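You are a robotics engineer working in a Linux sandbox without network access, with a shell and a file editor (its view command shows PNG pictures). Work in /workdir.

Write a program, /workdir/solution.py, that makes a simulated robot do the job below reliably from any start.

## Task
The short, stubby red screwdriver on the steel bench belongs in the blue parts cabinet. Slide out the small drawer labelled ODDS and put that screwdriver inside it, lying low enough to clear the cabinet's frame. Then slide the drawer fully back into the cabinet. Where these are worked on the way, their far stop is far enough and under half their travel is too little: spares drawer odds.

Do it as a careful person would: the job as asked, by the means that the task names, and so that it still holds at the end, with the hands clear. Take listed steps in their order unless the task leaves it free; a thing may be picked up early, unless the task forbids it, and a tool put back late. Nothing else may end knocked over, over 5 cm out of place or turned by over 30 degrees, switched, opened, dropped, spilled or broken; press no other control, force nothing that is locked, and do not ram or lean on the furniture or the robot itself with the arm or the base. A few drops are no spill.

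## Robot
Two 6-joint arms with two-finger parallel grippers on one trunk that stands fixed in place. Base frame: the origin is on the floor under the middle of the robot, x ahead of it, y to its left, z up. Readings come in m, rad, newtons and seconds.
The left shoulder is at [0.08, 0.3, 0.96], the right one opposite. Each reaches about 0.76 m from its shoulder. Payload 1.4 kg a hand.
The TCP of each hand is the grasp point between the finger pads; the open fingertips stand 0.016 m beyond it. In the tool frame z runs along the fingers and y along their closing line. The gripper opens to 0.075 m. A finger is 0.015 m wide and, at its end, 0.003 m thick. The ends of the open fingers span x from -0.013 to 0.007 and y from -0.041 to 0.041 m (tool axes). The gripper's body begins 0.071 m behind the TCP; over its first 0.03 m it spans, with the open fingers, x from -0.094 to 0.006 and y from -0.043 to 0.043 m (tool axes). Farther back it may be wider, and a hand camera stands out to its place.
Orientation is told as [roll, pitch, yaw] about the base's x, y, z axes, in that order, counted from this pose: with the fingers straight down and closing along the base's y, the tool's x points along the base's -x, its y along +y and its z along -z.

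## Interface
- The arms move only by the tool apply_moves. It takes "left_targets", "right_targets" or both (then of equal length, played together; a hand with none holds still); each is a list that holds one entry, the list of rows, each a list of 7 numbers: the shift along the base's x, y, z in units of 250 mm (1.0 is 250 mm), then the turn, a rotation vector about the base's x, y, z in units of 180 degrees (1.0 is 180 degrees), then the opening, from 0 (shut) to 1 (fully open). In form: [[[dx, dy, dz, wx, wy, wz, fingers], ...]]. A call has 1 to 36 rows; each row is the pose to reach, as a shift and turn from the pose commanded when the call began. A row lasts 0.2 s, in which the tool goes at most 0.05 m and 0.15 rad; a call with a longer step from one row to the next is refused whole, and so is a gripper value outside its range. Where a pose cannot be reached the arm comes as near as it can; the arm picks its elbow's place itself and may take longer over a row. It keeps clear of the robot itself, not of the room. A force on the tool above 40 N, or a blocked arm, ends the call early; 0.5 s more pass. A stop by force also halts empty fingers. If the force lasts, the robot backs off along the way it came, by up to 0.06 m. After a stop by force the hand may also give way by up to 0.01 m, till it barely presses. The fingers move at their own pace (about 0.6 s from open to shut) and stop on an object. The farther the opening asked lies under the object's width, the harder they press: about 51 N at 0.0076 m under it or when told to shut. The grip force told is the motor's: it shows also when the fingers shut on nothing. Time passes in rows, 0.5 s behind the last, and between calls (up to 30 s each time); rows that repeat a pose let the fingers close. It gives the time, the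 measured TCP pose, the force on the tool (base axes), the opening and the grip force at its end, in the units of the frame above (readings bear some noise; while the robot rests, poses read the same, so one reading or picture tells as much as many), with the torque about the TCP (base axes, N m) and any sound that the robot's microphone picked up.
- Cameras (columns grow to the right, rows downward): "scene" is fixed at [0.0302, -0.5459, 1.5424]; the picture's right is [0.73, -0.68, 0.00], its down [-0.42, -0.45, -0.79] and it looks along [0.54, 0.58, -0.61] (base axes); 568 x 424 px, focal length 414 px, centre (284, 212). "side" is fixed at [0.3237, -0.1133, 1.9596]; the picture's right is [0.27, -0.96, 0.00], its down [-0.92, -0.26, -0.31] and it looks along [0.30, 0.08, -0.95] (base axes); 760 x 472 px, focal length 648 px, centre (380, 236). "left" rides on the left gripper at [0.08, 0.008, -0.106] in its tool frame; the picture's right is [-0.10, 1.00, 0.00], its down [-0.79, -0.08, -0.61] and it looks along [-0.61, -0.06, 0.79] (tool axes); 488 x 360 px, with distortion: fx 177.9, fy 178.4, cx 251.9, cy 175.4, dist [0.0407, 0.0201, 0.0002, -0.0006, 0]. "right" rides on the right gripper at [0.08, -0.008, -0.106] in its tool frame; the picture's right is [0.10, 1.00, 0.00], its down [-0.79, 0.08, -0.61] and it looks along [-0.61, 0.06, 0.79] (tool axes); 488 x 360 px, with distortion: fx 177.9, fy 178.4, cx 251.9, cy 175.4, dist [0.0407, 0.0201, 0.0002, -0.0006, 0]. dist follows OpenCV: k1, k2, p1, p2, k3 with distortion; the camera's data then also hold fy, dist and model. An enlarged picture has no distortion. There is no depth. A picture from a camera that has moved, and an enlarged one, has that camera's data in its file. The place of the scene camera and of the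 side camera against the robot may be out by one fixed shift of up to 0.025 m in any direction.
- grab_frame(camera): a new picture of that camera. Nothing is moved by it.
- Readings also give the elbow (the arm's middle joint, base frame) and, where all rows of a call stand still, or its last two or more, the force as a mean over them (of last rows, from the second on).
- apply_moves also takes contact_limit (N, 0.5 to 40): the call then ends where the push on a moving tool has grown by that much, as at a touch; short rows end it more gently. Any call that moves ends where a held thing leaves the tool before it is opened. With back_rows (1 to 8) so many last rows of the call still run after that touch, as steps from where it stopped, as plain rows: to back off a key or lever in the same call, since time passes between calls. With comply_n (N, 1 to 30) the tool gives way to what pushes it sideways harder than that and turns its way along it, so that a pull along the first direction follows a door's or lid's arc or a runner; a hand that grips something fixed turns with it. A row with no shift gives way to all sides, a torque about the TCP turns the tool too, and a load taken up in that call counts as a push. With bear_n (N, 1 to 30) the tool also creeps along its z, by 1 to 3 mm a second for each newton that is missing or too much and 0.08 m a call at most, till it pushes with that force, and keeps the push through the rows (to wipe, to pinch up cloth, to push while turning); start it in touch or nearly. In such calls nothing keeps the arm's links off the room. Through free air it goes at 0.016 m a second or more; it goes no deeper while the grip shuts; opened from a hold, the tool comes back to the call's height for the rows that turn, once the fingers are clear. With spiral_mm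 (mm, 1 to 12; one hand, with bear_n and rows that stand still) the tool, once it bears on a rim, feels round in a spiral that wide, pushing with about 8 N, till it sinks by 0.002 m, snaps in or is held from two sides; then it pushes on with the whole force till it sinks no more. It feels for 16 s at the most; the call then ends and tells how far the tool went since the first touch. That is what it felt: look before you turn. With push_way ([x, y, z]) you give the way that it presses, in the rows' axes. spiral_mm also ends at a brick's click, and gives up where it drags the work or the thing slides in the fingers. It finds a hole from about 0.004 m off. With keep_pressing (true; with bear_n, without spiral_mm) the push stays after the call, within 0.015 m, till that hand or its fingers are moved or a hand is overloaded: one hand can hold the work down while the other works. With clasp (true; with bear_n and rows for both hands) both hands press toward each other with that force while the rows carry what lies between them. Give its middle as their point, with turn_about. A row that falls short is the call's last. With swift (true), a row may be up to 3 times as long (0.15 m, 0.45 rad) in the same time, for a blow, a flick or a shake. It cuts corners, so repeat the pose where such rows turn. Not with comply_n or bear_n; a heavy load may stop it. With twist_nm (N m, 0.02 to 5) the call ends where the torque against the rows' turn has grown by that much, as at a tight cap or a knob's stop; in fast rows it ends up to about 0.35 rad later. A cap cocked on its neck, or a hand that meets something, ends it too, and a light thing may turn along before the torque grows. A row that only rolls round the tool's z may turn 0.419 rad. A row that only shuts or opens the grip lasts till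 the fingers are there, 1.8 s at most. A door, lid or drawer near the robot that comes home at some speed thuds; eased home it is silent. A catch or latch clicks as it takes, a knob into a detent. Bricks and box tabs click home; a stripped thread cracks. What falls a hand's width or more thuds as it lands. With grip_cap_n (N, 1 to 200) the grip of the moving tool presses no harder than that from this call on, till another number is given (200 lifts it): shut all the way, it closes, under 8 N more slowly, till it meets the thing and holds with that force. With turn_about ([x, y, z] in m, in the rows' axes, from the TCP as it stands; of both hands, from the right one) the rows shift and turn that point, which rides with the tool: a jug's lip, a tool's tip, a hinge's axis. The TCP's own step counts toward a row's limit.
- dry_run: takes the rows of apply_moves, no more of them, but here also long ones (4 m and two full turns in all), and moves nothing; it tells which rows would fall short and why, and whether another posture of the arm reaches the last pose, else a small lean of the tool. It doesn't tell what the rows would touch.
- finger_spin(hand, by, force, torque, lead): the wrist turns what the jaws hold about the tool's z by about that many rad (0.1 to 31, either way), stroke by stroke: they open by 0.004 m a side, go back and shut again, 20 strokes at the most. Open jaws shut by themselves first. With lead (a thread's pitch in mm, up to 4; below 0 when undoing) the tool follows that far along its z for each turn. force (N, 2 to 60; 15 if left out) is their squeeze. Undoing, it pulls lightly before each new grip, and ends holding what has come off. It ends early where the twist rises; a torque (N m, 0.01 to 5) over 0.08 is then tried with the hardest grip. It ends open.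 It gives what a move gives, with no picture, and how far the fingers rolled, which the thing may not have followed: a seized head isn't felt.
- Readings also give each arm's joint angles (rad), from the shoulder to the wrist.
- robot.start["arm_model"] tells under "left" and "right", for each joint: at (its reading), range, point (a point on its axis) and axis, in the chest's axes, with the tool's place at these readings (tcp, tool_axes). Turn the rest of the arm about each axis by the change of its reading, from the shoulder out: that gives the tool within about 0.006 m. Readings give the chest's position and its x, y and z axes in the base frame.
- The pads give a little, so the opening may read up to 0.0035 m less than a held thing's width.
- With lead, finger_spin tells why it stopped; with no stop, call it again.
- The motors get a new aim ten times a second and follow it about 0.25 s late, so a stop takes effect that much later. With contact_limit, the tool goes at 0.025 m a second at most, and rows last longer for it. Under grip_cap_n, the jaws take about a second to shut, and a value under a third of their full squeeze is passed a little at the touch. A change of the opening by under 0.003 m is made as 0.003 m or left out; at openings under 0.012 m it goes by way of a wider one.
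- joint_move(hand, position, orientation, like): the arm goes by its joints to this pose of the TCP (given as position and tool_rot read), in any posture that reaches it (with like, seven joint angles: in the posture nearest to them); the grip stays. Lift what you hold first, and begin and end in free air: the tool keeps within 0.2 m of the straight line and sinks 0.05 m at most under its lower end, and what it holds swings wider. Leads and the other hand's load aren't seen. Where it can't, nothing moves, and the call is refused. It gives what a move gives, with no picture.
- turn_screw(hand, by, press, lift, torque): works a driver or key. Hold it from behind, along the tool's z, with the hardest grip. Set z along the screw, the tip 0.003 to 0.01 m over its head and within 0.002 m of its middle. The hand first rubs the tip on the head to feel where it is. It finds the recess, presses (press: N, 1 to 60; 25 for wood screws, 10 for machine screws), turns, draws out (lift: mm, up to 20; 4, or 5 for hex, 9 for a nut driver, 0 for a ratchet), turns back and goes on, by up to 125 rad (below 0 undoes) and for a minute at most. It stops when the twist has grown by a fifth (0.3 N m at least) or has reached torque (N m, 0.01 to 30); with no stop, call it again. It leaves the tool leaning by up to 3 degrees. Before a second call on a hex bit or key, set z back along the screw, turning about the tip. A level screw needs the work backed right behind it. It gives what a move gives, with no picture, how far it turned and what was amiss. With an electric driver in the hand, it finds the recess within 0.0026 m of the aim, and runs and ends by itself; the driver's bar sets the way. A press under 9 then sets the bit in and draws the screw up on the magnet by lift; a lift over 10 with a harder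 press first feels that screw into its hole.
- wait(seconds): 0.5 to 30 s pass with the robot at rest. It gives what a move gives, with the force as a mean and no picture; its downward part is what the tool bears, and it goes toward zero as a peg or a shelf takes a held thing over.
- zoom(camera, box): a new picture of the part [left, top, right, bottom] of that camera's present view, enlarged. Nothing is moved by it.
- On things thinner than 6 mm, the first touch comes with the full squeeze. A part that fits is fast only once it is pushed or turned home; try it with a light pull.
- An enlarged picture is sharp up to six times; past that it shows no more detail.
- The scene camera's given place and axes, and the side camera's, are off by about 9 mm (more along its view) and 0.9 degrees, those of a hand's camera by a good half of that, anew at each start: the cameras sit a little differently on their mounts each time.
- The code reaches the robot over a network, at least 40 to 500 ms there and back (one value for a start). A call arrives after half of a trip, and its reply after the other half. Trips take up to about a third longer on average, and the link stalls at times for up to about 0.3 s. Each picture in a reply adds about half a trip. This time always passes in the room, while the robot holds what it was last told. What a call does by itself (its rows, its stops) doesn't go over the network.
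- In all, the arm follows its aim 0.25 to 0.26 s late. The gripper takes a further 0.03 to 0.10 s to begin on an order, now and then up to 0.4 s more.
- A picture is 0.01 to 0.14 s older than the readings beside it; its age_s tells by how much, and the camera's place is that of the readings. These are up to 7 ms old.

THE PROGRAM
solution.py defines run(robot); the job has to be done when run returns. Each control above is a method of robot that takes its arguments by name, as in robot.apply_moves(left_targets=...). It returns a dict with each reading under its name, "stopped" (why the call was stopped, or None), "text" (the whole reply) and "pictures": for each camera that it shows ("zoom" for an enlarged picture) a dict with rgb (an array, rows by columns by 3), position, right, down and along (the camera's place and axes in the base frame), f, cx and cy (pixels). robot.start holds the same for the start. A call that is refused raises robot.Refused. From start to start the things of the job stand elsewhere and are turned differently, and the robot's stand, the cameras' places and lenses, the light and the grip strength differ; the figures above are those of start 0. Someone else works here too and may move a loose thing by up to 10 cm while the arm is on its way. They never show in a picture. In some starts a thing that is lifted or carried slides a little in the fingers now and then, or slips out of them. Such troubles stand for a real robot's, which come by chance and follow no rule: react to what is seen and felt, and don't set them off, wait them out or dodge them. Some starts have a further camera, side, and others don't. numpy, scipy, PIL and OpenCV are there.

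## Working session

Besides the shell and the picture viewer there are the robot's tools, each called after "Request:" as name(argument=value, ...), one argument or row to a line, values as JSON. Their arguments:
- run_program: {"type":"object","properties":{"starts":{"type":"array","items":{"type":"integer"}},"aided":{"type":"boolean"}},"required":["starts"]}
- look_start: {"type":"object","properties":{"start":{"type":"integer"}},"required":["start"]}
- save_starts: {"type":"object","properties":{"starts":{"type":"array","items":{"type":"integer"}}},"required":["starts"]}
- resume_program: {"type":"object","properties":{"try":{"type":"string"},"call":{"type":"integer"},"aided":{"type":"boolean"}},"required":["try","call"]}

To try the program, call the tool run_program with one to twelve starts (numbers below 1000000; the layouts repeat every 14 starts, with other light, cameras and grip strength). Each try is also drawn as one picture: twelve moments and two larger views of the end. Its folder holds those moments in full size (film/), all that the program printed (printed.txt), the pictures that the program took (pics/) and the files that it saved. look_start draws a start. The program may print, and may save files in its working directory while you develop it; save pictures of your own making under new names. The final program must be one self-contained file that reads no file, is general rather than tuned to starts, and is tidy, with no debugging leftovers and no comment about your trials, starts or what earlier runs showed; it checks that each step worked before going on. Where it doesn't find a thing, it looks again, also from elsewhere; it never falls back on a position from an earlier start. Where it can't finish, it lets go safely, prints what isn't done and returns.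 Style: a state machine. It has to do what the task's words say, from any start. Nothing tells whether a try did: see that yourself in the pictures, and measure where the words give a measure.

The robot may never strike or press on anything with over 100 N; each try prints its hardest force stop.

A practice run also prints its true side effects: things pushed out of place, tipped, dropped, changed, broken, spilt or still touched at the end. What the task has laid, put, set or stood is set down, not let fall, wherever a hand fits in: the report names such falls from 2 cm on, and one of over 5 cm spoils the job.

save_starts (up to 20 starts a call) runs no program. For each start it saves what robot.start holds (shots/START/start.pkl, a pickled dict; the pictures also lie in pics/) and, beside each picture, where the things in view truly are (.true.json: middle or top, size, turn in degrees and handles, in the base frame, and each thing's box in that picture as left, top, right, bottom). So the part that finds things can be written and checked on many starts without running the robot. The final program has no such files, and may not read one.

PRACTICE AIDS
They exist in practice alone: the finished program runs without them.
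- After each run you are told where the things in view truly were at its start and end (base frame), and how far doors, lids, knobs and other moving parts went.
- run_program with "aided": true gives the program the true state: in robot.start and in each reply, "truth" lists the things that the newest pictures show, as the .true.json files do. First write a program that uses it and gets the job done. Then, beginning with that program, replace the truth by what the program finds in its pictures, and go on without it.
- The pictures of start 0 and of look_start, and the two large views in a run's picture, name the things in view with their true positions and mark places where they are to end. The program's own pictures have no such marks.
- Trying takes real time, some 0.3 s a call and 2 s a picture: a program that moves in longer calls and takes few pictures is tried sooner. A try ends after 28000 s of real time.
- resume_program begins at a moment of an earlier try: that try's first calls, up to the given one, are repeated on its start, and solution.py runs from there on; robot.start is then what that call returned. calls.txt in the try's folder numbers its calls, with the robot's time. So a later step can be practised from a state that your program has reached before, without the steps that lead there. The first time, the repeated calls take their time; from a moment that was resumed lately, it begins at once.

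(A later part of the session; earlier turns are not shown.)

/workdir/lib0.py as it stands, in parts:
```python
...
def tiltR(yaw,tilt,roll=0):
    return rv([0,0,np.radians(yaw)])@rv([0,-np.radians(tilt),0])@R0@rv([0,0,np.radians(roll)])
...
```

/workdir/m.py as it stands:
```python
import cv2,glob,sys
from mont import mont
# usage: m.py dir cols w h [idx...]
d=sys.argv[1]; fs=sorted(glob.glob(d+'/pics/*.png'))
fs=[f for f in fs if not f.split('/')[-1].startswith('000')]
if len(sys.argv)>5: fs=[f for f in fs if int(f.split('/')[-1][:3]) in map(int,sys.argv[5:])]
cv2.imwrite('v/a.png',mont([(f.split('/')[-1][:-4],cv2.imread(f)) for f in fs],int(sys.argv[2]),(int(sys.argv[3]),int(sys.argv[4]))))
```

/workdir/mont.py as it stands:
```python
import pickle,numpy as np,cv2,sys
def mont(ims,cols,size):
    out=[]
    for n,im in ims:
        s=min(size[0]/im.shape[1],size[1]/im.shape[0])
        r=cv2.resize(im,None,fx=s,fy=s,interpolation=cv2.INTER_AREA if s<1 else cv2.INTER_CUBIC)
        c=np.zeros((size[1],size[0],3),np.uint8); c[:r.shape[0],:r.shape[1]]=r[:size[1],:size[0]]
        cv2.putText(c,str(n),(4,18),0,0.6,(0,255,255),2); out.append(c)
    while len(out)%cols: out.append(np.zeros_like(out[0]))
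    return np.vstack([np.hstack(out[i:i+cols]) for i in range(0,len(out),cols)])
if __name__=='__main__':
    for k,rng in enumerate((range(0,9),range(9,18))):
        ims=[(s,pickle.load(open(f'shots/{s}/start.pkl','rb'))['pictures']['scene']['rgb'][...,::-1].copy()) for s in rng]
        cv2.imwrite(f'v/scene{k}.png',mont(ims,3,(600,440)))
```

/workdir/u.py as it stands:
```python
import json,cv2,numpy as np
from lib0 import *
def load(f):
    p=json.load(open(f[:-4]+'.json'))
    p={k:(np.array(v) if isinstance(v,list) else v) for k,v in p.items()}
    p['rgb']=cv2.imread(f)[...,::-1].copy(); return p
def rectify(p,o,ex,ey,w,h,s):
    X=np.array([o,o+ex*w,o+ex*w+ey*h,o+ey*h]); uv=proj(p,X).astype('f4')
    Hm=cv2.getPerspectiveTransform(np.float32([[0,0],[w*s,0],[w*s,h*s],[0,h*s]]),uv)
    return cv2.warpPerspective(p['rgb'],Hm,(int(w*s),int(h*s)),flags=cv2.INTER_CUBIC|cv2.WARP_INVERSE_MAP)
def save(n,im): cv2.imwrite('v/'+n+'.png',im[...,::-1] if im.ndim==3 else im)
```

View /workdir/v/a.png

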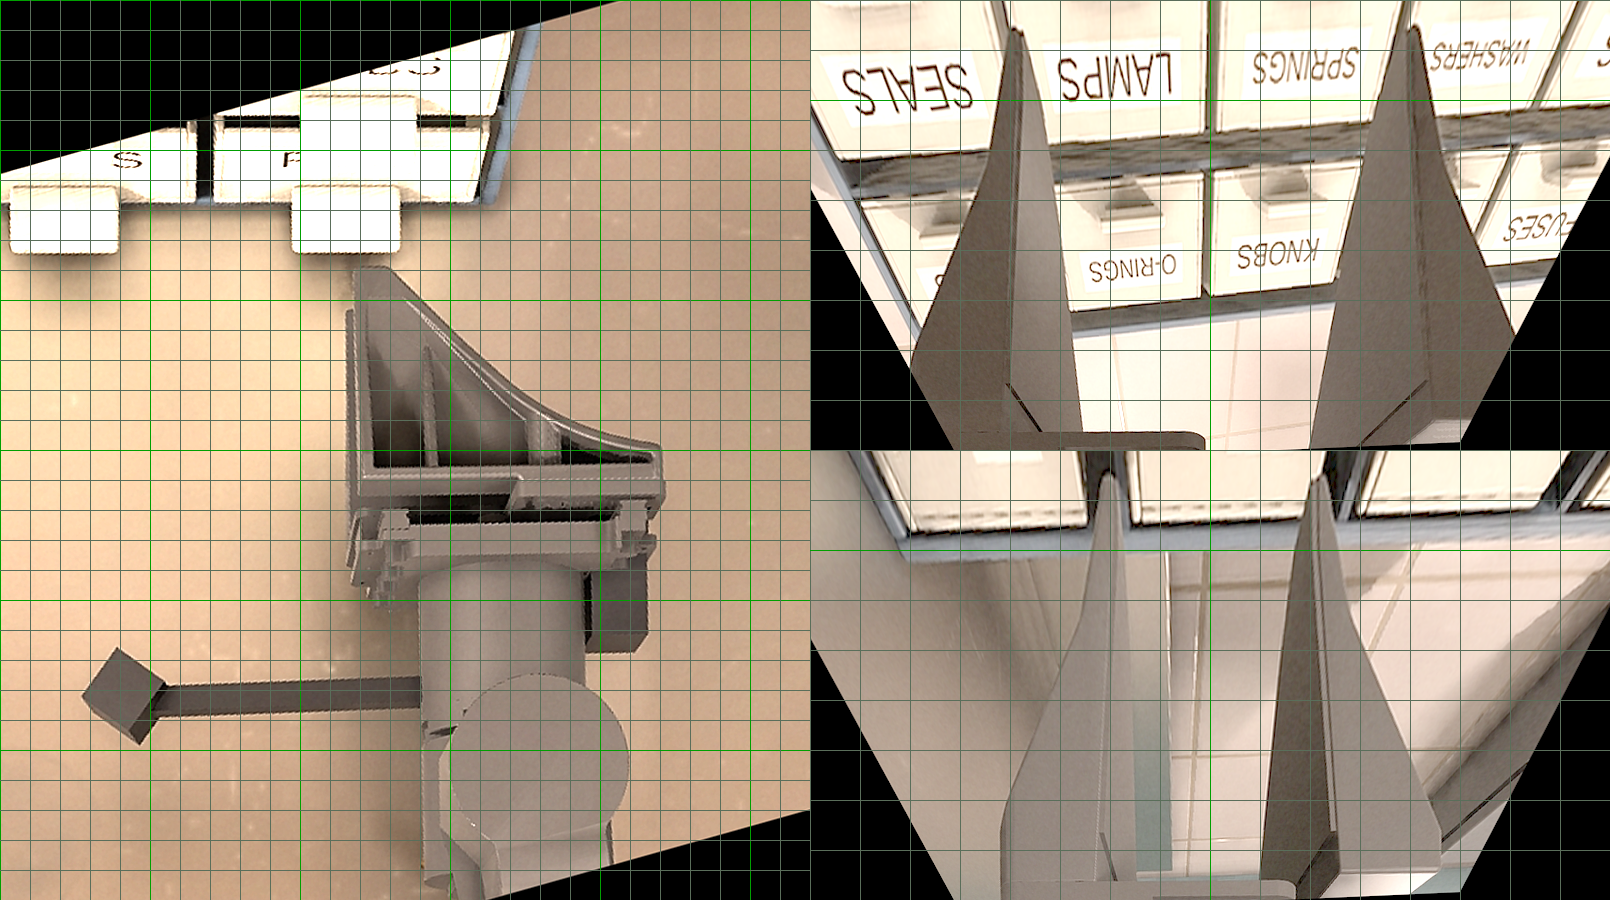

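```bash
cd /workdir
cat > opt1.py <<'E'
from lib0 import *
from scipy.optimize import differential_evolution as de
def ikmargin(p,R,side):
    sh=np.array([0.06,0.3*side]); W=p-0.1656*R[:,2]-0.045*R[:,0]
    d=W[:2]-sh; r=np.linalg.norm(d); e=np.r_[d/r,0]; n=np.array([-e[1],e[0],0])
    z=R[:,2]; u=z-n*(z@n); u/=np.linalg.norm(u)
    P=W-0.0743*u; v=np.array([(P[:2]-sh)@e[:2]-0.02,P[2]-0.96])
    x0=np.cross(n,u); roll=np.arctan2(np.cross(x0,R[:,0])@z,x0@R[:,0])
    return 0.5163-np.linalg.norm(v),roll
def hand(w):
    P=[]
    for z in np.arange(0.016,-0.0701,-0.004):
        t=np.interp(z,[-0.053,-0.02,-0.005,0.016],[0.023,0.011,0.007,0.003]); xm=np.interp(z,[-0.043,-0.035,-0.025,0.016],[-0.094,-0.065,-0.045,-0.007])
        for x in np.linspace(xm,0.006,6):
            for s in(1,-1): P+=[[x,s*w/2,z],[x,s*(w/2+t),z]]
    for z in (-0.071,-0.085,-0.1):
        for x in np.linspace(-0.094,0.006,6):
            for y in np.linspace(-0.043,0.043,9): P.append([x,y,z])
    return np.array(P)
def box(P,lo,hi):
    d=np.maximum(np.array(lo)-P,P-np.array(hi)); return np.linalg.norm(np.maximum(d,0),axis=1)+np.minimum(d.max(1),0)
def clear(P,op=0.125):
    # rel label centre closed
    B=[([-op-.05*0,-.049,-.1],[-op+.003,.049,.02]),([-op,.046,-.1],[.02,.049,.02]),([-op,-.049,-.1],[.02,-.046,.02]),([0,-1,.031],[1,1,1]),([-.025,-.02,.048],[0,.02,.053]),([.139-op,-1,-1],[1,1,1])]
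    return np.min([box(P,*b) for b in B],0)
S=np.array([.013,.017,.027,.036,.044,.05,.06,.07,.08,.092]); RAD=np.array([.014,.017,.016,.014,.012,.012,.003,.003,.003,.003])
def ev(x,L,side,s,thp,m=0.005):
    yaw,tilt,roll=x[:3]; R=tiltR(yaw,tilt,roll); c=x[3:6]
    ph=np.radians(90-thp); a=R@[-np.sin(ph),0,np.cos(ph)]
    p=c-R@[-0.001,0,0.006]
    w=2*np.interp(s,S,RAD)+0.012
    H=p+HAND[s]@R.T; C=c+np.outer(S-s,a)
    ch=min(clear(H).min(),H[:,2].min()+0.037); cs=(clear(C)-RAD).min(); gap=(C[:,2]-RAD).min()+0.037
    ins=min((C[:,0]+0.122-RAD).min(),(0.046-abs(C[:,1])-RAD).min())
    mg,ro=ikmargin(p+L,R,side)
    com=(c+a*(0.032-s))[2]+0.0205; mid=(c+a*(0.0475-s))[2]+0.0205
    pen=sum(max(0,v) for v in(m-ch,m-cs,m-ins,-gap,0.008-mg,(abs(ro)-1.95)*.1))
    return com+20*pen,dict(com=com,mid=mid,gap=gap,pen=pen,inc=np.degrees(np.arcsin(a[2])),mg=mg,roll=np.degrees(ro),ch=ch)
HAND={s:hand(2*np.interp(s,S,RAD)+0.012) for s in(0.02,0.049,0.07,0.082)}
if __name__=='__main__':
  for nm,L,side in(('A',[.751,.018,1.003],1),('B',[.801,-.133,1.003],-1),('C',[.801,-.083,1.003],-1)):
    for s in HAND:
      for thp in(35,47):
        r=de(lambda x:ev(x,np.array(L),side,s,thp)[0],[(-60,60),(20,100),(-120,120),(-.12,0),(-.04,.04),(-.03,.06)],maxiter=80,popsize=12,seed=1,polish=False)
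        print(nm,s,thp,r.x[:3].round(),(r.x[3:]*1000).round(),{k:round(float(v),3) for k,v in ev(r.x,np.array(L),side,s,thp)[1].items()},flush=True)
E
python3 opt1.py
```

```text
A 0.02 35 [-23.  63.  -4.] [-75. -10.  12.] {'com': 0.039, 'mid': 0.046, 'gap': 0.031, 'pen': 0.0, 'inc': 27.717, 'mg': 0.009, 'roll': -5.485, 'ch': 0.005}
A 0.02 47 [-16.  62.  -8.] [-83. -10.  12.] {'com': 0.036, 'mid': 0.04, 'gap': 0.032, 'pen': 0.0, 'inc': 14.431, 'mg': 0.01, 'roll': -13.545, 'ch': 0.005}
A 0.049 35 [-8. 69. -4.] [-52.  -9.   7.] {'com': 0.018, 'mid': 0.026, 'gap': 0.009, 'pen': 0.0, 'inc': 33.954, 'mg': 0.009, 'roll': -11.435, 'ch': 0.005}
A 0.049 47 [ 0. 71.  5.] [-54.   6.  13.] {'com': 0.026, 'mid': 0.033, 'gap': 0.02, 'pen': 0.0, 'inc': 23.881, 'mg': 0.009, 'roll': -5.842, 'ch': 0.005}
A 0.07 35 [-16.  67.   1.] [-56.  -5.   8.] {'com': 0.008, 'mid': 0.017, 'gap': 0.0, 'pen': 0.0, 'inc': 31.558, 'mg': 0.008, 'roll': -3.618, 'ch': 0.006}
A 0.07 47 [-5. 70. -1.] [-47.   3.   6.] {'com': 0.012, 'mid': 0.018, 'gap': 0.005, 'pen': 0.0, 'inc': 23.113, 'mg': 0.01, 'roll': -8.938, 'ch': 0.005}
A 0.082 35 [-28.  69.   9.] [-54. -18.  15.] {'com': 0.009, 'mid': 0.017, 'gap': 0.0, 'pen': 0.0, 'inc': 32.893, 'mg': 0.009, 'roll': 9.968, 'ch': 0.006}
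A 0.082 47 [-16.  71.  -1.] [-42. -13.   7.] {'com': 0.007, 'mid': 0.014, 'gap': 0.001, 'pen': 0.0, 'inc': 24.071, 'mg': 0.009, 'roll': -4.19, 'ch': 0.005}
B 0.02 35 [21. 64.  7.] [-82.  13.  15.] {'com': 0.041, 'mid': 0.049, 'gap': 0.033, 'pen': 0.0, 'inc': 28.451, 'mg': 0.01, 'roll': 3.524, 'ch': 0.005}
B 0.02 47 [12. 64.  4.] [-77.   7.  12.] {'com': 0.036, 'mid': 0.04, 'gap': 0.031, 'pen': 0.0, 'inc': 16.445, 'mg': 0.008, 'roll': 5.853, 'ch': 0.005}
B 0.049 35 [ 9. 69.  2.] [-55.   9.   8.] {'com': 0.019, 'mid': 0.028, 'gap': 0.01, 'pen': 0.0, 'inc': 34.315, 'mg': 0.01, 'roll': 4.536, 'ch': 0.005}
B 0.049 47 [ 4. 69.  1.] [-56.   3.   9.] {'com': 0.023, 'mid': 0.029, 'gap': 0.016, 'pen': 0.0, 'inc': 22.284, 'mg': 0.009, 'roll': 6.021, 'ch': 0.005}
B 0.07 35 [ 1. 69. -1.] [-56.  -7.  10.] {'com': 0.009, 'mid': 0.018, 'gap': 0.0, 'pen': 0.0, 'inc': 34.129, 'mg': 0.008, 'roll': 4.343, 'ch': 0.006}
B 0.07 47 [ 3. 74.  4.] [-41.   9.   9.] {'com': 0.012, 'mid': 0.019, 'gap': 0.005, 'pen': 0.0, 'inc': 26.895, 'mg': 0.009, 'roll': 7.975, 'ch': 0.005}
B 0.082 35 [ 6. 72. 14.] [-46.  -3.  18.] {'com': 0.009, 'mid': 0.018, 'gap': 0.0, 'pen': 0.0, 'inc': 35.227, 'mg': 0.011, 'roll': 16.464, 'ch': 0.006}
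B 0.082 47 [ 9. 75. -1.] [-35.   4.  10.] {'com': 0.008, 'mid': 0.015, 'gap': 0.0, 'pen': 0.0, 'inc': 27.532, 'mg': 0.008, 'roll': 0.415, 'ch': 0.005}
C 0.02 35 [20. 69.  4.] [-79.  13.  18.] {'com': 0.045, 'mid': 0.054, 'gap': 0.036, 'pen': 0.0, 'inc': 34.365, 'mg': 0.014, 'roll': 3.439, 'ch': 0.005}
C 0.02 47 [15. 69.  5.] [-74.  14.  15.] {'com': 0.04, 'mid': 0.046, 'gap': 0.034, 'pen': 0.0, 'inc': 21.905, 'mg': 0.009, 'roll': 7.083, 'ch': 0.005}
C 0.049 35 [ 8. 71.  1.] [-65.   6.  14.] {'com': 0.025, 'mid': 0.034, 'gap': 0.015, 'pen': 0.0, 'inc': 36.485, 'mg': 0.008, 'roll': 5.21, 'ch': 0.005}
C 0.049 47 [18. 71.  6.] [-67.  17.  14.] {'com': 0.028, 'mid': 0.034, 'gap': 0.021, 'pen': 0.0, 'inc': 24.172, 'mg': 0.01, 'roll': 6.626, 'ch': 0.006}
C 0.07 35 [16. 73.  4.] [-57.   7.  13.] {'com': 0.01, 'mid': 0.019, 'gap': -0.0, 'pen': 0.0, 'inc': 38.234, 'mg': 0.011, 'roll': 4.971, 'ch': 0.005}
C 0.07 47 [12. 75.  2.] [-50.   4.  13.] {'com': 0.016, 'mid': 0.023, 'gap': 0.008, 'pen': 0.0, 'inc': 27.729, 'mg': 0.009, 'roll': 4.431, 'ch': 0.005}
C 0.082 35 [19. 74. -4.] [-54.  -0.  21.] {'com': 0.01, 'mid': 0.02, 'gap': 0.0, 'pen': 0.0, 'inc': 38.843, 'mg': 0.009, 'roll': -4.729, 'ch': 0.008}
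C 0.082 47 [ 9. 81. -1.] [-34.   1.  18.] {'com': 0.011, 'mid': 0.019, 'gap': 0.002, 'pen': 0.0, 'inc': 33.633, 'mg': 0.009, 'roll': 1.24, 'ch': 0.005}
```

```bash
cd /workdir
cat > lib1.py <<'E'
import numpy as np, cv2, time, pickle
from scipy.spatial.transform import Rotation
np.set_printoptions(precision=4,suppress=True,linewidth=170)
DOWN=np.diag([-1.,1.,-1.])
def rot(v): return Rotation.from_rotvec(v).as_matrix()
def rotvec(R): return Rotation.from_matrix(R).as_rotvec()
def unit(v):
    v=np.asarray(v,float); return v/np.linalg.norm(v,axis=-1,keepdims=True)
def pose(R,p):
    T=np.eye(4); T[:3,:3]=R; T[:3,3]=p; return T
def aim(yaw,tilt,roll=0):
    return rot([0,0,np.radians(yaw)])@rot([0,-np.radians(tilt),0])@DOWN@rot([0,0,np.radians(roll)])
UPPER,FORE,WRIST,HANDL,OFF=0.264,0.2523,0.0743,0.1656,0.045
def ik(T,side):
    p,R=T[:3,3],T[:3,:3]; sh=np.array([0.06,0.3*side,0.96])
    W=p-HANDL*R[:,2]-OFF*R[:,0]-sh; az=np.arctan2(W[1],W[0])
    e=np.array([np.cos(az),np.sin(az),0]); n=np.array([-e[1],e[0],0]); z=R[:,2]
    u=unit(z-n*(z@n)); P=W-WRIST*u; r,h=P@e-0.02,P[2]; d=np.hypot(r,h)
    bend=np.arccos(np.clip((d*d-UPPER**2-FORE**2)/(2*UPPER*FORE),-1,1))
    q1=np.arctan2(r,h)-np.arctan2(FORE*np.sin(bend),UPPER+FORE*np.cos(bend))
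    pitch=np.arctan2(u@e,u[2])%(2*np.pi); x0=np.cross(n,u)
    return np.array([az,q1,bend+0.239,pitch-q1-bend-0.239,np.arcsin(z@n),np.arctan2(np.cross(x0,R[:,0])@z,x0@R[:,0])]),UPPER+FORE-d
def fk(q,side):
    az,q1,q3,q4,q5,q6=q; Rz=rot([0,0,az]); d=lambda a:np.array([np.sin(a),0,np.cos(a)])
    pitch=q1+q3+q4; W=np.array([0.02,0,0])+UPPER*d(q1)+FORE*d(q1+q3-0.239)+WRIST*d(pitch)
    R=Rz@rot([0,pitch,0])@rot([-q5,0,0])@rot([0,0,q6])
    return pose(R,np.array([0.06,0.3*side,0.96])+Rz@W+HANDL*R[:,2]+OFF*R[:,0])
class Arm:
    def __init__(s,robot,name):
        s.robot=robot; s.name=name; s.side=1 if name=='left' else -1; s.opening=1.; s.read(robot.start); s.cmd=s.T.copy(); s.log=[]
    def read(s,r):
        s.last=r; s.T=pose(Rotation.from_euler('xyz',r[s.name+'_tool_rot']).as_matrix()@DOWN,r[s.name+'_position'])
        s.force=np.array(r[s.name+'_force']); s.width=r[s.name+'_gripper_width']
    def play(s,Ts,**kw):
        for i in range(0,len(Ts),36):
            ch=Ts[i:i+36]; c=s.cmd
            rows=[[float(x) for x in np.r_[(T[:3,3]-c[:3,3])/0.25,rotvec(T[:3,:3]@c[:3,:3].T)/np.pi,s.opening]] for T in ch]
            r=s.robot.apply_moves(**{s.name+'_targets':[rows]},**kw); s.read(r); s.cmd=ch[-1]
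            s.log.append(dict(cmd=s.cmd,T=s.T,q=r[s.name+'_joint angles'],F=s.force,t=r['t']))
            if r['stopped']: print('STOP',r['stopped']); s.cmd=s.T.copy(); break
        return r
    def steps(s,f,v=0.035,w=0.13):
        Ts=[f(t) for t in np.linspace(0,1,21)]
        m=max(max(np.linalg.norm(a[:3,3]-b[:3,3])/v,np.linalg.norm(rotvec(a[:3,:3].T@b[:3,:3]))/w) for a,b in zip(Ts,Ts[1:]))
        n=max(1,int(np.ceil(m*20*1.05))); return [f(t) for t in np.arange(1,n+1)/n]
    def swing(s,T,**kw):
        a,b=ik(s.cmd,s.side)[0],ik(T,s.side)[0]
        return s.play(s.steps(lambda t:fk(a+(b-a)*t,s.side),**kw))
    def line(s,T,v=0.035,hold=0,**kw):
        c=s.cmd; w=rotvec(T[:3,:3]@c[:3,:3].T)
        Ts=s.steps(lambda t:pose(rot(w*t)@c[:3,:3],c[:3,3]+(T[:3,3]-c[:3,3])*t),v)
        return s.play(Ts+[Ts[-1]]*hold,**kw)
    def shift(s,d,**kw): return s.line(pose(s.cmd[:3,:3],s.cmd[:3,3]+d),**kw)
    def grip(s,o,**kw):
        s.opening=o; return s.play([s.cmd]*2,**kw)
    def rep(s,tag=''):
        print(tag,'t',s.last['t'],s.name,s.T[:3,3],'lag',((s.T[:3,3]-s.cmd[:3,3])*1000).round(1),np.degrees(rotvec(s.T[:3,:3]@s.cmd[:3,:3].T)).round(1),'F',s.force,'w',s.width,s.last[s.name+'_gripper_force'])
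E
python3 -c "
from lib1 import *
T=pose(Rotation.from_euler('xyz',[-0.007,0,0.002]).as_matrix()@DOWN,[0.3058,-0.3025,0.8844]); print(ik(T,-1)); print(fk(ik(T,-1)[0],-1)-T)
T=pose(aim(10,55,30),[0.53,-0.083,1.15]); print(ik(T,-1)); print(abs(fk(ik(T,-1)[0],-1)-T).max())
for p,t in (([.4,-.15,1.15],25),([.42,-.15,1.1],50),([.42,-.15,1.08],45),([.33,-.33,1.08],20)): print(ik(pose(aim(0,t),p),-1))
"
cat > ex2.py <<'E'
def run(robot):
    th={t['name']:t for t in robot.start['truth']}
    d=th['spares drawer odds']; H=np.array(d['handles'][0]) if 'handles' in d else np.array([0.783,-0.133,0.978])
    sd=th['stubby screwdriver']; shots=[]
    def snap(a,tag,box=None):
        r=robot.zoom(camera=a.name,box=box) if box else robot.grab_frame(camera=a.name)
        p=r['pictures']['zoom' if box else a.name]; shots.append(dict(tag=tag,hand=a.name,pic=p,T=a.T,q=a.last[a.name+'_joint angles'],w=a.width,truth=r.get('truth')))
    arms={n:Arm(robot,n) for n in('left','right')}
    for a in arms.values():
        a.shift([0,0,0.13])
        a.swing(pose(aim(0,25),[0.40,0.15*a.side,1.13])); snap(a,'bench')
        a.swing(pose(aim(0,50),[0.45,0.15*a.side,1.11])); snap(a,'cab'); snap(a,'cabz',[122,40,366,220]); snap(a,'tips',[171,120,333,240])
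        a.swing(pose(aim(0,20),[0.33,0.35*a.side,1.08]))
    c=np.array(sd['centre']); a=arms['left' if c[1]>0 else 'right']
    az=np.degrees(np.arctan2(c[1]-0.3*a.side,c[0]-0.06))
    R=aim(az,40)
    for back in (0.14,0.06):
        a.swing(pose(R,c-R[:,2]*back)); snap(a,'sd'); snap(a,'sdz',[152,40,352,188])
    a.shift([-0.05,0,0.1]); a.swing(pose(aim(0,20),[0.33,0.35*a.side,1.08]))
    a=arms['left' if H[1]>0 else 'right']
    R=aim(0,90,-90*a.side)
    a.swing(pose(R,H+[-0.15,0,0.08])); a.opening=0.5; a.line(pose(R,H+[-0.15,0,0])); snap(a,'tab'); a.shift([0.1,0,0]); snap(a,'tab'); snap(a,'tabz',[122,0,366,180])
    pickle.dump(dict(shots=shots,H=H,sd=sd,log={n:a.log for n,a in arms.items()}),open('data.pkl','wb'))
E
cat lib1.py ex2.py > solution.py; python3 -c "
from lib1 import *
print(aim(0,90,90).round(2))"
```

```text
(array([-0.0043,  0.144 ,  2.0603,  0.9372, -0.007 , -0.0063]), np.float64(0.19956008403760883))
[[ 0.  0.  0.  0.]
 [ 0. -0.  0.  0.]
 [-0.  0.  0.  0.]
 [ 0.  0.  0.  0.]]
(array([ 0.4503,  0.3806,  0.9536,  0.8657, -0.225 ,  0.6845]), np.float64(0.03258943577492274))
4.440892098500626e-16
(array([ 0.4497,  0.606 ,  0.239 ,  1.899 , -0.1847,  0.4123]), np.float64(-0.003950951366827993))
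(array([ 0.5199, -0.0536,  1.5867,  0.8063, -0.3904,  0.3525]), np.float64(0.11277834924211688))
(array([ 0.4998, -0.0033,  1.5699,  0.8547, -0.3457,  0.3685]), np.float64(0.11009667471124768))
(array([-0.1168, -0.0777,  1.4899,  1.3824,  0.0399, -0.1098]), np.float64(0.09768558016427864))
[[-0.  0.  1.]
 [ 1.  0.  0.]
 [-0.  1. -0.]]
```

```bash
cd /workdir; sed -i 's/\[0.40,0.15\*a.side,1.13\]/[0.38,0.17*a.side,1.10]/' ex2.py; cat lib1.py ex2.py > solution.py
```

```text
(no output)
```

Request:
run_program(
  starts=[0,1,2,5,6,8,9,12],
  aided=true,
)

```text
start 0: the program ran to its end; ended at 42 s after 30 calls; force stops 0; side effects: none; picture: runs/004_start0/film.png
truly, at the start (base frame, m): spares drawer odds middle [0.823, -0.183, 0.984], slid to 0.0 (shut 0.0, open 0.125); stubby screwdriver middle [0.565, 0.058, 0.896], turned 152.0 degrees; rinse nozzle middle [0.5, -0.22, 0.89], turned 132.0 degrees; cross screwdriver middle [0.526, -0.42, 0.895], turned 20.0 degrees; parts drawer middle [0.488, -0.44, 0.758], slid to 0.0 (shut 0.0, open 0.384); tool drawer middle [0.488, 0.1, 0.758], slid to 0.0 (shut 0.0, open 0.384)
truly, at the end (base frame, m): spares drawer odds middle [0.823, -0.183, 0.984], slid to 0.0 (shut 0.0, open 0.125); stubby screwdriver middle [0.565, 0.058, 0.896], turned 152.0 degrees; wash arm jet middle [0.779, -0.164, 1.05], turned -90.0 degrees; spares drawer jets middle [0.823, -0.183, 1.059], slid to -0.0 (shut 0.0, open 0.125); wash arm jet middle [0.826, -0.162, 1.05], turned -91.0 degrees; spares drawer pads middle [0.823, -0.183, 0.909], slid to 0.0 (shut 0.0, open 0.125); spares drawer wire middle [0.823, -0.077, 0.984], slid to 0.0 (shut 0.0, open 0.125); spares drawer tape middle [0.823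, -0.077, 1.059], slid to 0.0 (shut 0.0, open 0.125); spares drawer shims middle [0.823, -0.077, 0.909], slid to 0.0 (shut 0.0, open 0.125); rinse nozzle middle [0.5, -0.22, 0.89], turned 132.0 degrees; spares drawer seals middle [0.823, -0.183, 1.134], slid to 0.0 (shut 0.0, open 0.125); spares drawer lamps middle [0.823, -0.077, 1.134], slid to 0.0 (shut 0.0, open 0.125); spares drawer rivets middle [0.823, 0.028, 0.984], slid to 0.0 (shut 0.0, open 0.125); spares drawer clips middle [0.823, -0.183, 1.209], slid to 0.0 (shut 0.0, open 0.125); spares drawer ties middle [0.823, 0.028, 1.059], slid to 0.0 (shut 0.0, open 0.125); spares drawer corks middle [0.823, 0.028, 0.909], slid to 0.0 (shut 0.0, open 0.125)
truly, parts that move: spares drawer odds slides from 0 (shut) to 125 (open) mm: 0 at the start, 0 to 0 on the way, 0 at the end; parts drawer slides from 0 (shut) to 384 (open) mm: 0 at the start, 0 to 0 on the way, 0 at the end; tool drawer slides from 0 (shut) to 384 (open) mm: 0 at the start, 0 to 0 on the way, 0 at the end; spares drawer washers slides from 0 (shut) to 125 (open) mm: 0 at the start, 0 to 0 on the way, 0 at the end; spares drawer pins slides from 0 (shut) to 125 (open) mm: 0 at the start, 0 to 0 on the way, 0 at the end; spares drawer feet slides from 0 (shut) to 125 (open) mm: 0 at the start, 0 to 0 on the way, 0 at the end; spares drawer nuts slides from 0 (shut) to 125 (open) mm: 0 at the start, 0 to 0 on the way, 0 at the end; spares drawer seals slides from 0 (shut) to 125 (open) mm: 0 at the start, 0 to 0 on the way, 0 at the end

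start 1: the program ran to its end; ended at 35 s after 30 calls; force stops 0; side effects: none; picture: runs/004_start1/film.png
truly, at the start (base frame, m): spares drawer odds middle [0.823, 0.018, 0.984], slid to 0.0 (shut 0.0, open 0.125); stubby screwdriver middle [0.588, 0.057, 0.896], turned -57.0 degrees; cross screwdriver middle [0.45, -0.286, 0.895], turned 20.0 degrees; tool drawer middle [0.488, 0.3, 0.758], slid to 0.0 (shut 0.0, open 0.384); parts drawer middle [0.488, -0.24, 0.758], slid to 0.0 (shut 0.0, open 0.384); rinse nozzle middle [0.5, -0.02, 0.89], turned 132.0 degrees; squeegee middle [0.71, -0.396, 0.892], turned -70.0 degrees
truly, at the end (base frame, m): spares drawer odds middle [0.823, 0.018, 0.984], slid to 0.0 (shut 0.0, open 0.125); stubby screwdriver middle [0.588, 0.057, 0.896], turned -57.0 degrees; spares drawer pads middle [0.823, 0.018, 0.909], slid to 0.0 (shut 0.0, open 0.125); spares drawer jets middle [0.823, 0.018, 1.059], slid to -0.0 (shut 0.0, open 0.125); spares drawer wire middle [0.823, 0.123, 0.984], slid to 0.0 (shut 0.0, open 0.125); spares drawer shims middle [0.823, 0.123, 0.909], slid to 0.0 (shut 0.0, open 0.125); spares drawer tape middle [0.823, 0.123, 1.059], slid to 0.0 (shut 0.0, open 0.125); rinse nozzle middle [0.5, -0.02, 0.89], turned 132.0 degrees; spares drawer seals middle [0.823, 0.018, 1.134], slid to 0.0 (shut 0.0, open 0.125); cross screwdriver middle [0.45, -0.286, 0.895], turned 20.0 degrees; spares drawer lamps middle [0.823, 0.123, 1.134], slid to 0.0 (shut 0.0, open 0.125); spares drawer rivets middle [0.823, 0.228, 0.984], slid to 0.0 (shut 0.0, open 0.125); spares drawer corks middle [0.823, 0.228, 0.909], slid to 0.0 (shut 0.0, open 0.125); spares drawer ties middle [0.823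, 0.228, 1.059], slid to 0.0 (shut 0.0, open 0.125); spares drawer clips middle [0.823, 0.018, 1.209], slid to 0.0 (shut 0.0, open 0.125); spares drawer o-rings middle [0.823, 0.123, 1.209], slid to 0.0 (shut 0.0, open 0.125)
truly, parts that move: spares drawer odds slides from 0 (shut) to 125 (open) mm: 0 at the start, 0 to 0 on the way, 0 at the end; tool drawer slides from 0 (shut) to 384 (open) mm: 0 at the start, 0 to 0 on the way, 0 at the end; parts drawer slides from 0 (shut) to 384 (open) mm: 0 at the start, 0 to 0 on the way, 0 at the end; spares drawer tape slides from 0 (shut) to 125 (open) mm: 0 at the start, 0 to 0 on the way, 0 at the end; spares drawer lamps slides from 0 (shut) to 125 (open) mm: 0 at the start, 0 to 0 on the way, 0 at the end; spares drawer ties slides from 0 (shut) to 125 (open) mm: 0 at the start, 0 to 0 on the way, 0 at the end; spares drawer springs slides from 0 (shut) to 125 (open) mm: 0 at the start, 0 to 0 on the way, 0 at the end; spares drawer wire slides from 0 (shut) to 125 (open) mm: 0 at the start, 0 to 0 on the way, 0 at the end

start 2: the program ran to its end; ended at 36 s after 30 calls; force stops 0; side effects: none; picture: runs/004_start2/film.png
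truly, at the start (base frame, m): spares drawer odds middle [0.823, 0.018, 0.984], slid to 0.0 (shut 0.0, open 0.125); stubby screwdriver middle [0.559, 0.139, 0.896], turned -68.0 degrees; cross screwdriver middle [0.52, -0.22, 0.895], turned 20.0 degrees; tool drawer middle [0.488, 0.3, 0.758], slid to 0.0 (shut 0.0, open 0.384); parts drawer middle [0.488, -0.24, 0.758], slid to 0.0 (shut 0.0, open 0.384); rinse nozzle middle [0.5, -0.02, 0.89], turned 132.0 degrees
truly, at the end (base frame, m): spares drawer odds middle [0.823, 0.018, 0.984], slid to 0.0 (shut 0.0, open 0.125); stubby screwdriver middle [0.559, 0.139, 0.896], turned -68.0 degrees; wash arm jet middle [0.782, -0.006, 1.05], turned -90.0 degrees; spares drawer jets middle [0.823, 0.018, 1.059], slid to -0.0 (shut 0.0, open 0.125); spares drawer pads middle [0.823, 0.018, 0.909], slid to 0.0 (shut 0.0, open 0.125); spares drawer wire middle [0.823, 0.123, 0.984], slid to 0.0 (shut 0.0, open 0.125); spares drawer tape middle [0.823, 0.123, 1.059], slid to 0.0 (shut 0.0, open 0.125); spares drawer shims middle [0.823, 0.123, 0.909], slid to 0.0 (shut 0.0, open 0.125); rinse nozzle middle [0.5, -0.02, 0.89], turned 132.0 degrees; spares drawer seals middle [0.823, 0.018, 1.134], slid to 0.0 (shut 0.0, open 0.125); spares drawer lamps middle [0.823, 0.123, 1.134], slid to 0.0 (shut 0.0, open 0.125); cork middle [0.779, 0.227, 0.902], turned -90.0 degrees; spares drawer rivets middle [0.823, 0.228, 0.984], slid to 0.0 (shut 0.0, open 0.125); spares drawer clips middle [0.823, 0.018, 1.209], slid to 0.0 (shut 0.0, open 0.125); spares drawer ties middle [0.823, 0.228, 1.059], slid to 0.0 (shut 0.0, open 0.125); spares drawer corks middle [0.823, 0.228, 0.909], slid to 0.0 (shut 0.0, open 0.125)
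truly, parts that move: spares drawer odds slides from 0 (shut) to 125 (open) mm: 0 at the start, 0 to 0 on the way, 0 at the end; tool drawer slides from 0 (shut) to 384 (open) mm: 0 at the start, 0 to 0 on the way, 0 at the end; parts drawer slides from 0 (shut) to 384 (open) mm: 0 at the start, 0 to 0 on the way, 0 at the end; spares drawer lamps slides from 0 (shut) to 125 (open) mm: 0 at the start, 0 to 0 on the way, 0 at the end; spares drawer springs slides from 0 (shut) to 125 (open) mm: 0 at the start, 0 to 0 on the way, 0 at the end; spares drawer tape slides from 0 (shut) to 125 (open) mm: 0 at the start, 0 to 0 on the way, 0 at the end; spares drawer ties slides from 0 (shut) to 125 (open) mm: 0 at the start, 0 to 0 on the way, 0 at the end; spares drawer o-rings slides from 0 (shut) to 125 (open) mm: 0 at the start, 0 to 0 on the way, 0 at the end

start 5: the program ran to its end; ended at 36 s after 30 calls; force stops 0; side effects: none; picture: runs/004_start5/film.png
truly, at the start (base frame, m): spares drawer odds middle [0.873, -0.133, 0.984], slid to 0.0 (shut 0.0, open 0.125); stubby screwdriver middle [0.479, -0.015, 0.896], turned -99.0 degrees; cross screwdriver middle [0.5, -0.465, 0.895], turned 20.0 degrees; rinse nozzle middle [0.55, -0.17, 0.89], turned 132.0 degrees; parts drawer middle [0.538, -0.39, 0.758], slid to 0.0 (shut 0.0, open 0.384); tool drawer middle [0.538, 0.15, 0.758], slid to 0.0 (shut 0.0, open 0.384)
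truly, at the end (base frame, m): spares drawer odds middle [0.873, -0.133, 0.984], slid to 0.0 (shut 0.0, open 0.125); stubby screwdriver middle [0.525, 0.04, 0.896], turned -100.0 degrees; spares drawer jets middle [0.873, -0.133, 1.059], slid to -0.0 (shut 0.0, open 0.125); spares drawer pads middle [0.873, -0.133, 0.909], slid to 0.0 (shut 0.0, open 0.125); spares drawer wire middle [0.873, -0.027, 0.984], slid to 0.0 (shut 0.0, open 0.125); spares drawer tape middle [0.873, -0.027, 1.059], slid to 0.0 (shut 0.0, open 0.125); spares drawer shims middle [0.873, -0.027, 0.909], slid to 0.0 (shut 0.0, open 0.125); rinse nozzle middle [0.55, -0.17, 0.89], turned 132.0 degrees; spares drawer seals middle [0.873, -0.133, 1.134], slid to 0.0 (shut 0.0, open 0.125); spares drawer lamps middle [0.873, -0.027, 1.134], slid to 0.0 (shut 0.0, open 0.125); spares drawer rivets middle [0.873, 0.078, 0.984], slid to 0.0 (shut 0.0, open 0.125); spares drawer ties middle [0.873, 0.078, 1.059], slid to 0.0 (shut 0.0, open 0.125); spares drawer clips middle [0.873, -0.133, 1.209], slid to 0.0 (shut 0.0, open 0.125); spares drawer corks middle [0.873, 0.078, 0.909], slid to 0.0 (shut 0.0, open 0.125); spares drawer o-rings middle [0.873, -0.027, 1.209], slid to 0.0 (shut 0.0, open 0.125); spares drawer springs middle [0.873, 0.078, 1.134], slid to 0.0 (shut 0.0, open 0.125)
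truly, parts that move: spares drawer odds slides from 0 (shut) to 125 (open) mm: 0 at the start, 0 to 0 on the way, 0 at the end; parts drawer slides from 0 (shut) to 384 (open) mm: 0 at the start, 0 to 0 on the way, 0 at the end; tool drawer slides from 0 (shut) to 384 (open) mm: 0 at the start, 0 to 0 on the way, 0 at the end; spares drawer washers slides from 0 (shut) to 125 (open) mm: 0 at the start, 0 to 0 on the way, 0 at the end; spares drawer pins slides from 0 (shut) to 125 (open) mm: 0 at the start, 0 to 0 on the way, 0 at the end; spares drawer springs slides from 0 (shut) to 125 (open) mm: 0 at the start, 0 to 0 on the way, 0 at the end; spares drawer ties slides from 0 (shut) to 125 (open) mm: 0 at the start, 0 to 0 on the way, 0 at the end; spares drawer feet slides from 0 (shut) to 125 (open) mm: 0 at the start, 0 to 0 on the way, 0 at the end

start 6: the program ran to its end; ended at 34 s after 30 calls; force stops 0; side effects: none; picture: runs/004_start6/film.png
truly, at the start (base frame, m): spares drawer odds middle [0.873, -0.083, 0.984], slid to 0.0 (shut 0.0, open 0.125); stubby screwdriver middle [0.542, 0.077, 0.896], turned -1.0 degrees; cross screwdriver middle [0.55, -0.32, 0.895], turned 20.0 degrees; parts drawer middle [0.538, -0.34, 0.758], slid to 0.0 (shut 0.0, open 0.384); tool drawer middle [0.538, 0.2, 0.758], slid to 0.0 (shut 0.0, open 0.384); rinse nozzle middle [0.55, -0.12, 0.89], turned 132.0 degrees
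truly, at the end (base frame, m): spares drawer odds middle [0.873, -0.083, 0.984], slid to 0.0 (shut 0.0, open 0.125); stubby screwdriver middle [0.47, 0.107, 0.896], turned -2.0 degrees; spares drawer pads middle [0.873, -0.083, 0.909], slid to 0.0 (shut 0.0, open 0.125); spares drawer jets middle [0.873, -0.083, 1.059], slid to -0.0 (shut 0.0, open 0.125); wash arm jet middle [0.876, -0.062, 1.05], turned -91.0 degrees; spares drawer wire middle [0.873, 0.023, 0.984], slid to 0.0 (shut 0.0, open 0.125); spares drawer shims middle [0.873, 0.023, 0.909], slid to 0.0 (shut 0.0, open 0.125); spares drawer tape middle [0.873, 0.023, 1.059], slid to 0.0 (shut 0.0, open 0.125); rinse nozzle middle [0.55, -0.12, 0.89], turned 132.0 degrees; spares drawer seals middle [0.873, -0.083, 1.134], slid to 0.0 (shut 0.0, open 0.125); spares drawer lamps middle [0.873, 0.023, 1.134], slid to 0.0 (shut 0.0, open 0.125); spares drawer rivets middle [0.873, 0.128, 0.984], slid to 0.0 (shut 0.0, open 0.125); spares drawer corks middle [0.873, 0.128, 0.909], slid to 0.0 (shut 0.0, open 0.125); spares drawer ties middle [0.873, 0.128, 1.059], slid to 0.0 (shut 0.0, open 0.125); spares drawer clips middle [0.873, -0.083, 1.209], slid to 0.0 (shut 0.0, open 0.125); spares drawer o-rings middle [0.873, 0.023, 1.209], slid to 0.0 (shut 0.0, open 0.125)
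truly, parts that move: spares drawer odds slides from 0 (shut) to 125 (open) mm: 0 at the start, 0 to 0 on the way, 0 at the end; parts drawer slides from 0 (shut) to 384 (open) mm: 0 at the start, 0 to 0 on the way, 0 at the end; tool drawer slides from 0 (shut) to 384 (open) mm: 0 at the start, 0 to 0 on the way, 0 at the end; spares drawer springs slides from 0 (shut) to 125 (open) mm: 0 at the start, 0 to 0 on the way, 0 at the end; spares drawer ties slides from 0 (shut) to 125 (open) mm: 0 at the start, 0 to 0 on the way, 0 at the end; spares drawer washers slides from 0 (shut) to 125 (open) mm: 0 at the start, 0 to 0 on the way, 0 at the end; spares drawer pins slides from 0 (shut) to 125 (open) mm: 0 at the start, 0 to 0 on the way, 0 at the end; spares drawer knobs slides from 0 (shut) to 125 (open) mm: 0 at the start, 0 to 0 on the way, 0 at the end

start 8: the program ran to its end; ended at 35 s after 30 calls; force stops 0; side effects: none; picture: runs/004_start8/film.png
truly, at the start (base frame, m): spares drawer odds middle [0.873, -0.133, 0.984], slid to 0.0 (shut 0.0, open 0.125); stubby screwdriver middle [0.468, 0.069, 0.896], turned 79.0 degrees; cross screwdriver middle [0.5, -0.246, 0.895], turned 20.0 degrees; rinse nozzle middle [0.55, -0.17, 0.89], turned 132.0 degrees; parts drawer middle [0.538, -0.39, 0.758], slid to 0.0 (shut 0.0, open 0.384); tool drawer middle [0.538, 0.15, 0.758], slid to 0.0 (shut 0.0, open 0.384)
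truly, at the end (base frame, m): spares drawer odds middle [0.873, -0.133, 0.984], slid to 0.0 (shut 0.0, open 0.125); stubby screwdriver middle [0.468, 0.069, 0.896], turned 79.0 degrees; wash arm jet middle [0.832, -0.156, 1.05], turned -90.0 degrees; spares drawer pads middle [0.873, -0.133, 0.909], slid to 0.0 (shut 0.0, open 0.125); spares drawer jets middle [0.873, -0.133, 1.059], slid to -0.0 (shut 0.0, open 0.125); spares drawer wire middle [0.873, -0.027, 0.984], slid to 0.0 (shut 0.0, open 0.125); spares drawer shims middle [0.873, -0.027, 0.909], slid to 0.0 (shut 0.0, open 0.125); spares drawer tape middle [0.873, -0.027, 1.059], slid to 0.0 (shut 0.0, open 0.125); rinse nozzle middle [0.55, -0.17, 0.89], turned 132.0 degrees; spares drawer seals middle [0.873, -0.133, 1.134], slid to 0.0 (shut 0.0, open 0.125); squeegee middle [0.76, -0.356, 0.892], turned -70.0 degrees; spares drawer lamps middle [0.873, -0.027, 1.134], slid to 0.0 (shut 0.0, open 0.125); cork middle [0.829, 0.077, 0.902], turned -90.0 degrees; spares drawer rivets middle [0.873, 0.078, 0.984], slid to 0.0 (shut 0.0, open 0.125); spares drawer corks middle [0.873, 0.078, 0.909], slid to 0.0 (shut 0.0, open 0.125); spares drawer ties middle [0.873, 0.078, 1.059], slid to 0.0 (shut 0.0, open 0.125)
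truly, parts that move: spares drawer odds slides from 0 (shut) to 125 (open) mm: 0 at the start, 0 to 0 on the way, 0 at the end; parts drawer slides from 0 (shut) to 384 (open) mm: 0 at the start, 0 to 0 on the way, 0 at the end; tool drawer slides from 0 (shut) to 384 (open) mm: 0 at the start, 0 to 0 on the way, 0 at the end; spares drawer washers slides from 0 (shut) to 125 (open) mm: 0 at the start, 0 to 0 on the way, 0 at the end; spares drawer pins slides from 0 (shut) to 125 (open) mm: 0 at the start, 0 to 0 on the way, 0 at the end; spares drawer springs slides from 0 (shut) to 125 (open) mm: 0 at the start, 0 to 0 on the way, 0 at the end; spares drawer ties slides from 0 (shut) to 125 (open) mm: 0 at the start, 0 to 0 on the way, 0 at the end; spares drawer feet slides from 0 (shut) to 125 (open) mm: 0 at the start, 0 to 0 on the way, 0 at the end

start 9: the program ran to its end; ended at 42 s after 30 calls; force stops 0; side effects: none; picture: runs/004_start9/film.png
truly, at the start (base frame, m): spares drawer odds middle [0.823, 0.018, 0.984], slid to 0.0 (shut 0.0, open 0.125); stubby screwdriver middle [0.543, 0.072, 0.896], turned -151.0 degrees; cross screwdriver middle [0.491, -0.22, 0.895], turned 20.0 degrees; tool drawer middle [0.488, 0.3, 0.758], slid to 0.0 (shut 0.0, open 0.384); parts drawer middle [0.488, -0.24, 0.758], slid to 0.0 (shut 0.0, open 0.384); rinse nozzle middle [0.5, -0.02, 0.89], turned 132.0 degrees
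truly, at the end (base frame, m): spares drawer odds middle [0.823, 0.018, 0.984], slid to 0.0 (shut 0.0, open 0.125); stubby screwdriver middle [0.543, 0.072, 0.896], turned -151.0 degrees; wash arm jet middle [0.779, 0.036, 1.05], turned -90.0 degrees; spares drawer pads middle [0.823, 0.018, 0.909], slid to 0.0 (shut 0.0, open 0.125); spares drawer jets middle [0.823, 0.018, 1.059], slid to -0.0 (shut 0.0, open 0.125); spares drawer wire middle [0.823, 0.123, 0.984], slid to 0.0 (shut 0.0, open 0.125); spares drawer shims middle [0.823, 0.123, 0.909], slid to 0.0 (shut 0.0, open 0.125); spares drawer tape middle [0.823, 0.123, 1.059], slid to 0.0 (shut 0.0, open 0.125); rinse nozzle middle [0.5, -0.02, 0.89], turned 132.0 degrees; spares drawer seals middle [0.823, 0.018, 1.134], slid to 0.0 (shut 0.0, open 0.125); spares drawer lamps middle [0.823, 0.123, 1.134], slid to 0.0 (shut 0.0, open 0.125); spares drawer rivets middle [0.823, 0.228, 0.984], slid to 0.0 (shut 0.0, open 0.125); spares drawer corks middle [0.823, 0.228, 0.909], slid to 0.0 (shut 0.0, open 0.125); spares drawer ties middle [0.823, 0.228, 1.059], slid to 0.0 (shut 0.0, open 0.125); spares drawer clips middle [0.823, 0.018, 1.209], slid to 0.0 (shut 0.0, open 0.125); cross screwdriver middle [0.491, -0.22, 0.895], turned 20.0 degrees
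truly, parts that move: spares drawer odds slides from 0 (shut) to 125 (open) mm: 0 at the start, 0 to 0 on the way, 0 at the end; tool drawer slides from 0 (shut) to 384 (open) mm: 0 at the start, 0 to 0 on the way, 0 at the end; parts drawer slides from 0 (shut) to 384 (open) mm: 0 at the start, 0 to 0 on the way, 0 at the end; spares drawer lamps slides from 0 (shut) to 125 (open) mm: 0 at the start, 0 to 0 on the way, 0 at the end; spares drawer tape slides from 0 (shut) to 125 (open) mm: 0 at the start, 0 to 0 on the way, 0 at the end; spares drawer springs slides from 0 (shut) to 125 (open) mm: 0 at the start, 0 to 0 on the way, 0 at the end; spares drawer ties slides from 0 (shut) to 125 (open) mm: 0 at the start, 0 to 0 on the way, 0 at the end; spares drawer o-rings slides from 0 (shut) to 125 (open) mm: 0 at the start, 0 to 0 on the way, 0 at the end

start 12: the program ran to its end; ended at 36 s after 30 calls; force stops 0; side effects: none; picture: runs/004_start12/film.png
truly, at the start (base frame, m): spares drawer odds middle [0.873, -0.133, 0.984], slid to 0.0 (shut 0.0, open 0.125); stubby screwdriver middle [0.493, 0.142, 0.896], turned 177.0 degrees; cross screwdriver middle [0.5, -0.3, 0.895], turned 20.0 degrees; rinse nozzle middle [0.55, -0.17, 0.89], turned 132.0 degrees; parts drawer middle [0.538, -0.39, 0.758], slid to 0.0 (shut 0.0, open 0.384); tool drawer middle [0.538, 0.15, 0.758], slid to 0.0 (shut 0.0, open 0.384)
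truly, at the end (base frame, m): spares drawer odds middle [0.873, -0.133, 0.984], slid to 0.0 (shut 0.0, open 0.125); stubby screwdriver middle [0.493, 0.142, 0.896], turned 177.0 degrees; spares drawer pads middle [0.873, -0.133, 0.909], slid to 0.0 (shut 0.0, open 0.125); spares drawer jets middle [0.873, -0.133, 1.059], slid to -0.0 (shut 0.0, open 0.125); spares drawer wire middle [0.873, -0.027, 0.984], slid to 0.0 (shut 0.0, open 0.125); spares drawer shims middle [0.873, -0.027, 0.909], slid to 0.0 (shut 0.0, open 0.125); spares drawer tape middle [0.873, -0.027, 1.059], slid to 0.0 (shut 0.0, open 0.125); rinse nozzle middle [0.55, -0.17, 0.89], turned 132.0 degrees; spares drawer seals middle [0.873, -0.133, 1.134], slid to 0.0 (shut 0.0, open 0.125); spares drawer lamps middle [0.873, -0.027, 1.134], slid to 0.0 (shut 0.0, open 0.125); cork middle [0.829, 0.077, 0.902], turned -90.0 degrees; spares drawer rivets middle [0.873, 0.078, 0.984], slid to 0.0 (shut 0.0, open 0.125); spares drawer corks middle [0.873, 0.078, 0.909], slid to 0.0 (shut 0.0, open 0.125); spares drawer ties middle [0.873, 0.078, 1.059], slid to 0.0 (shut 0.0, open 0.125); spares drawer clips middle [0.873, -0.133, 1.209], slid to 0.0 (shut 0.0, open 0.125); spares drawer o-rings middle [0.873, -0.027, 1.209], slid to 0.0 (shut 0.0, open 0.125)
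truly, parts that move: spares drawer odds slides from 0 (shut) to 125 (open) mm: 0 at the start, 0 to 0 on the way, 0 at the end; parts drawer slides from 0 (shut) to 384 (open) mm: 0 at the start, 0 to 0 on the way, 0 at the end; tool drawer slides from 0 (shut) to 384 (open) mm: 0 at the start, 0 to 0 on the way, 0 at the end; spares drawer washers slides from 0 (shut) to 125 (open) mm: 0 at the start, 0 to 0 on the way, 0 at the end; spares drawer pins slides from 0 (shut) to 125 (open) mm: 0 at the start, 0 to 0 on the way, 0 at the end; spares drawer springs slides from 0 (shut) to 125 (open) mm: 0 at the start, 0 to 0 on the way, 0 at the end; spares drawer ties slides from 0 (shut) to 125 (open) mm: 0 at the start, 0 to 0 on the way, 0 at the end; spares drawer feet slides from 0 (shut) to 125 (open) mm: 0 at the start, 0 to 0 on the way, 0 at the end
```

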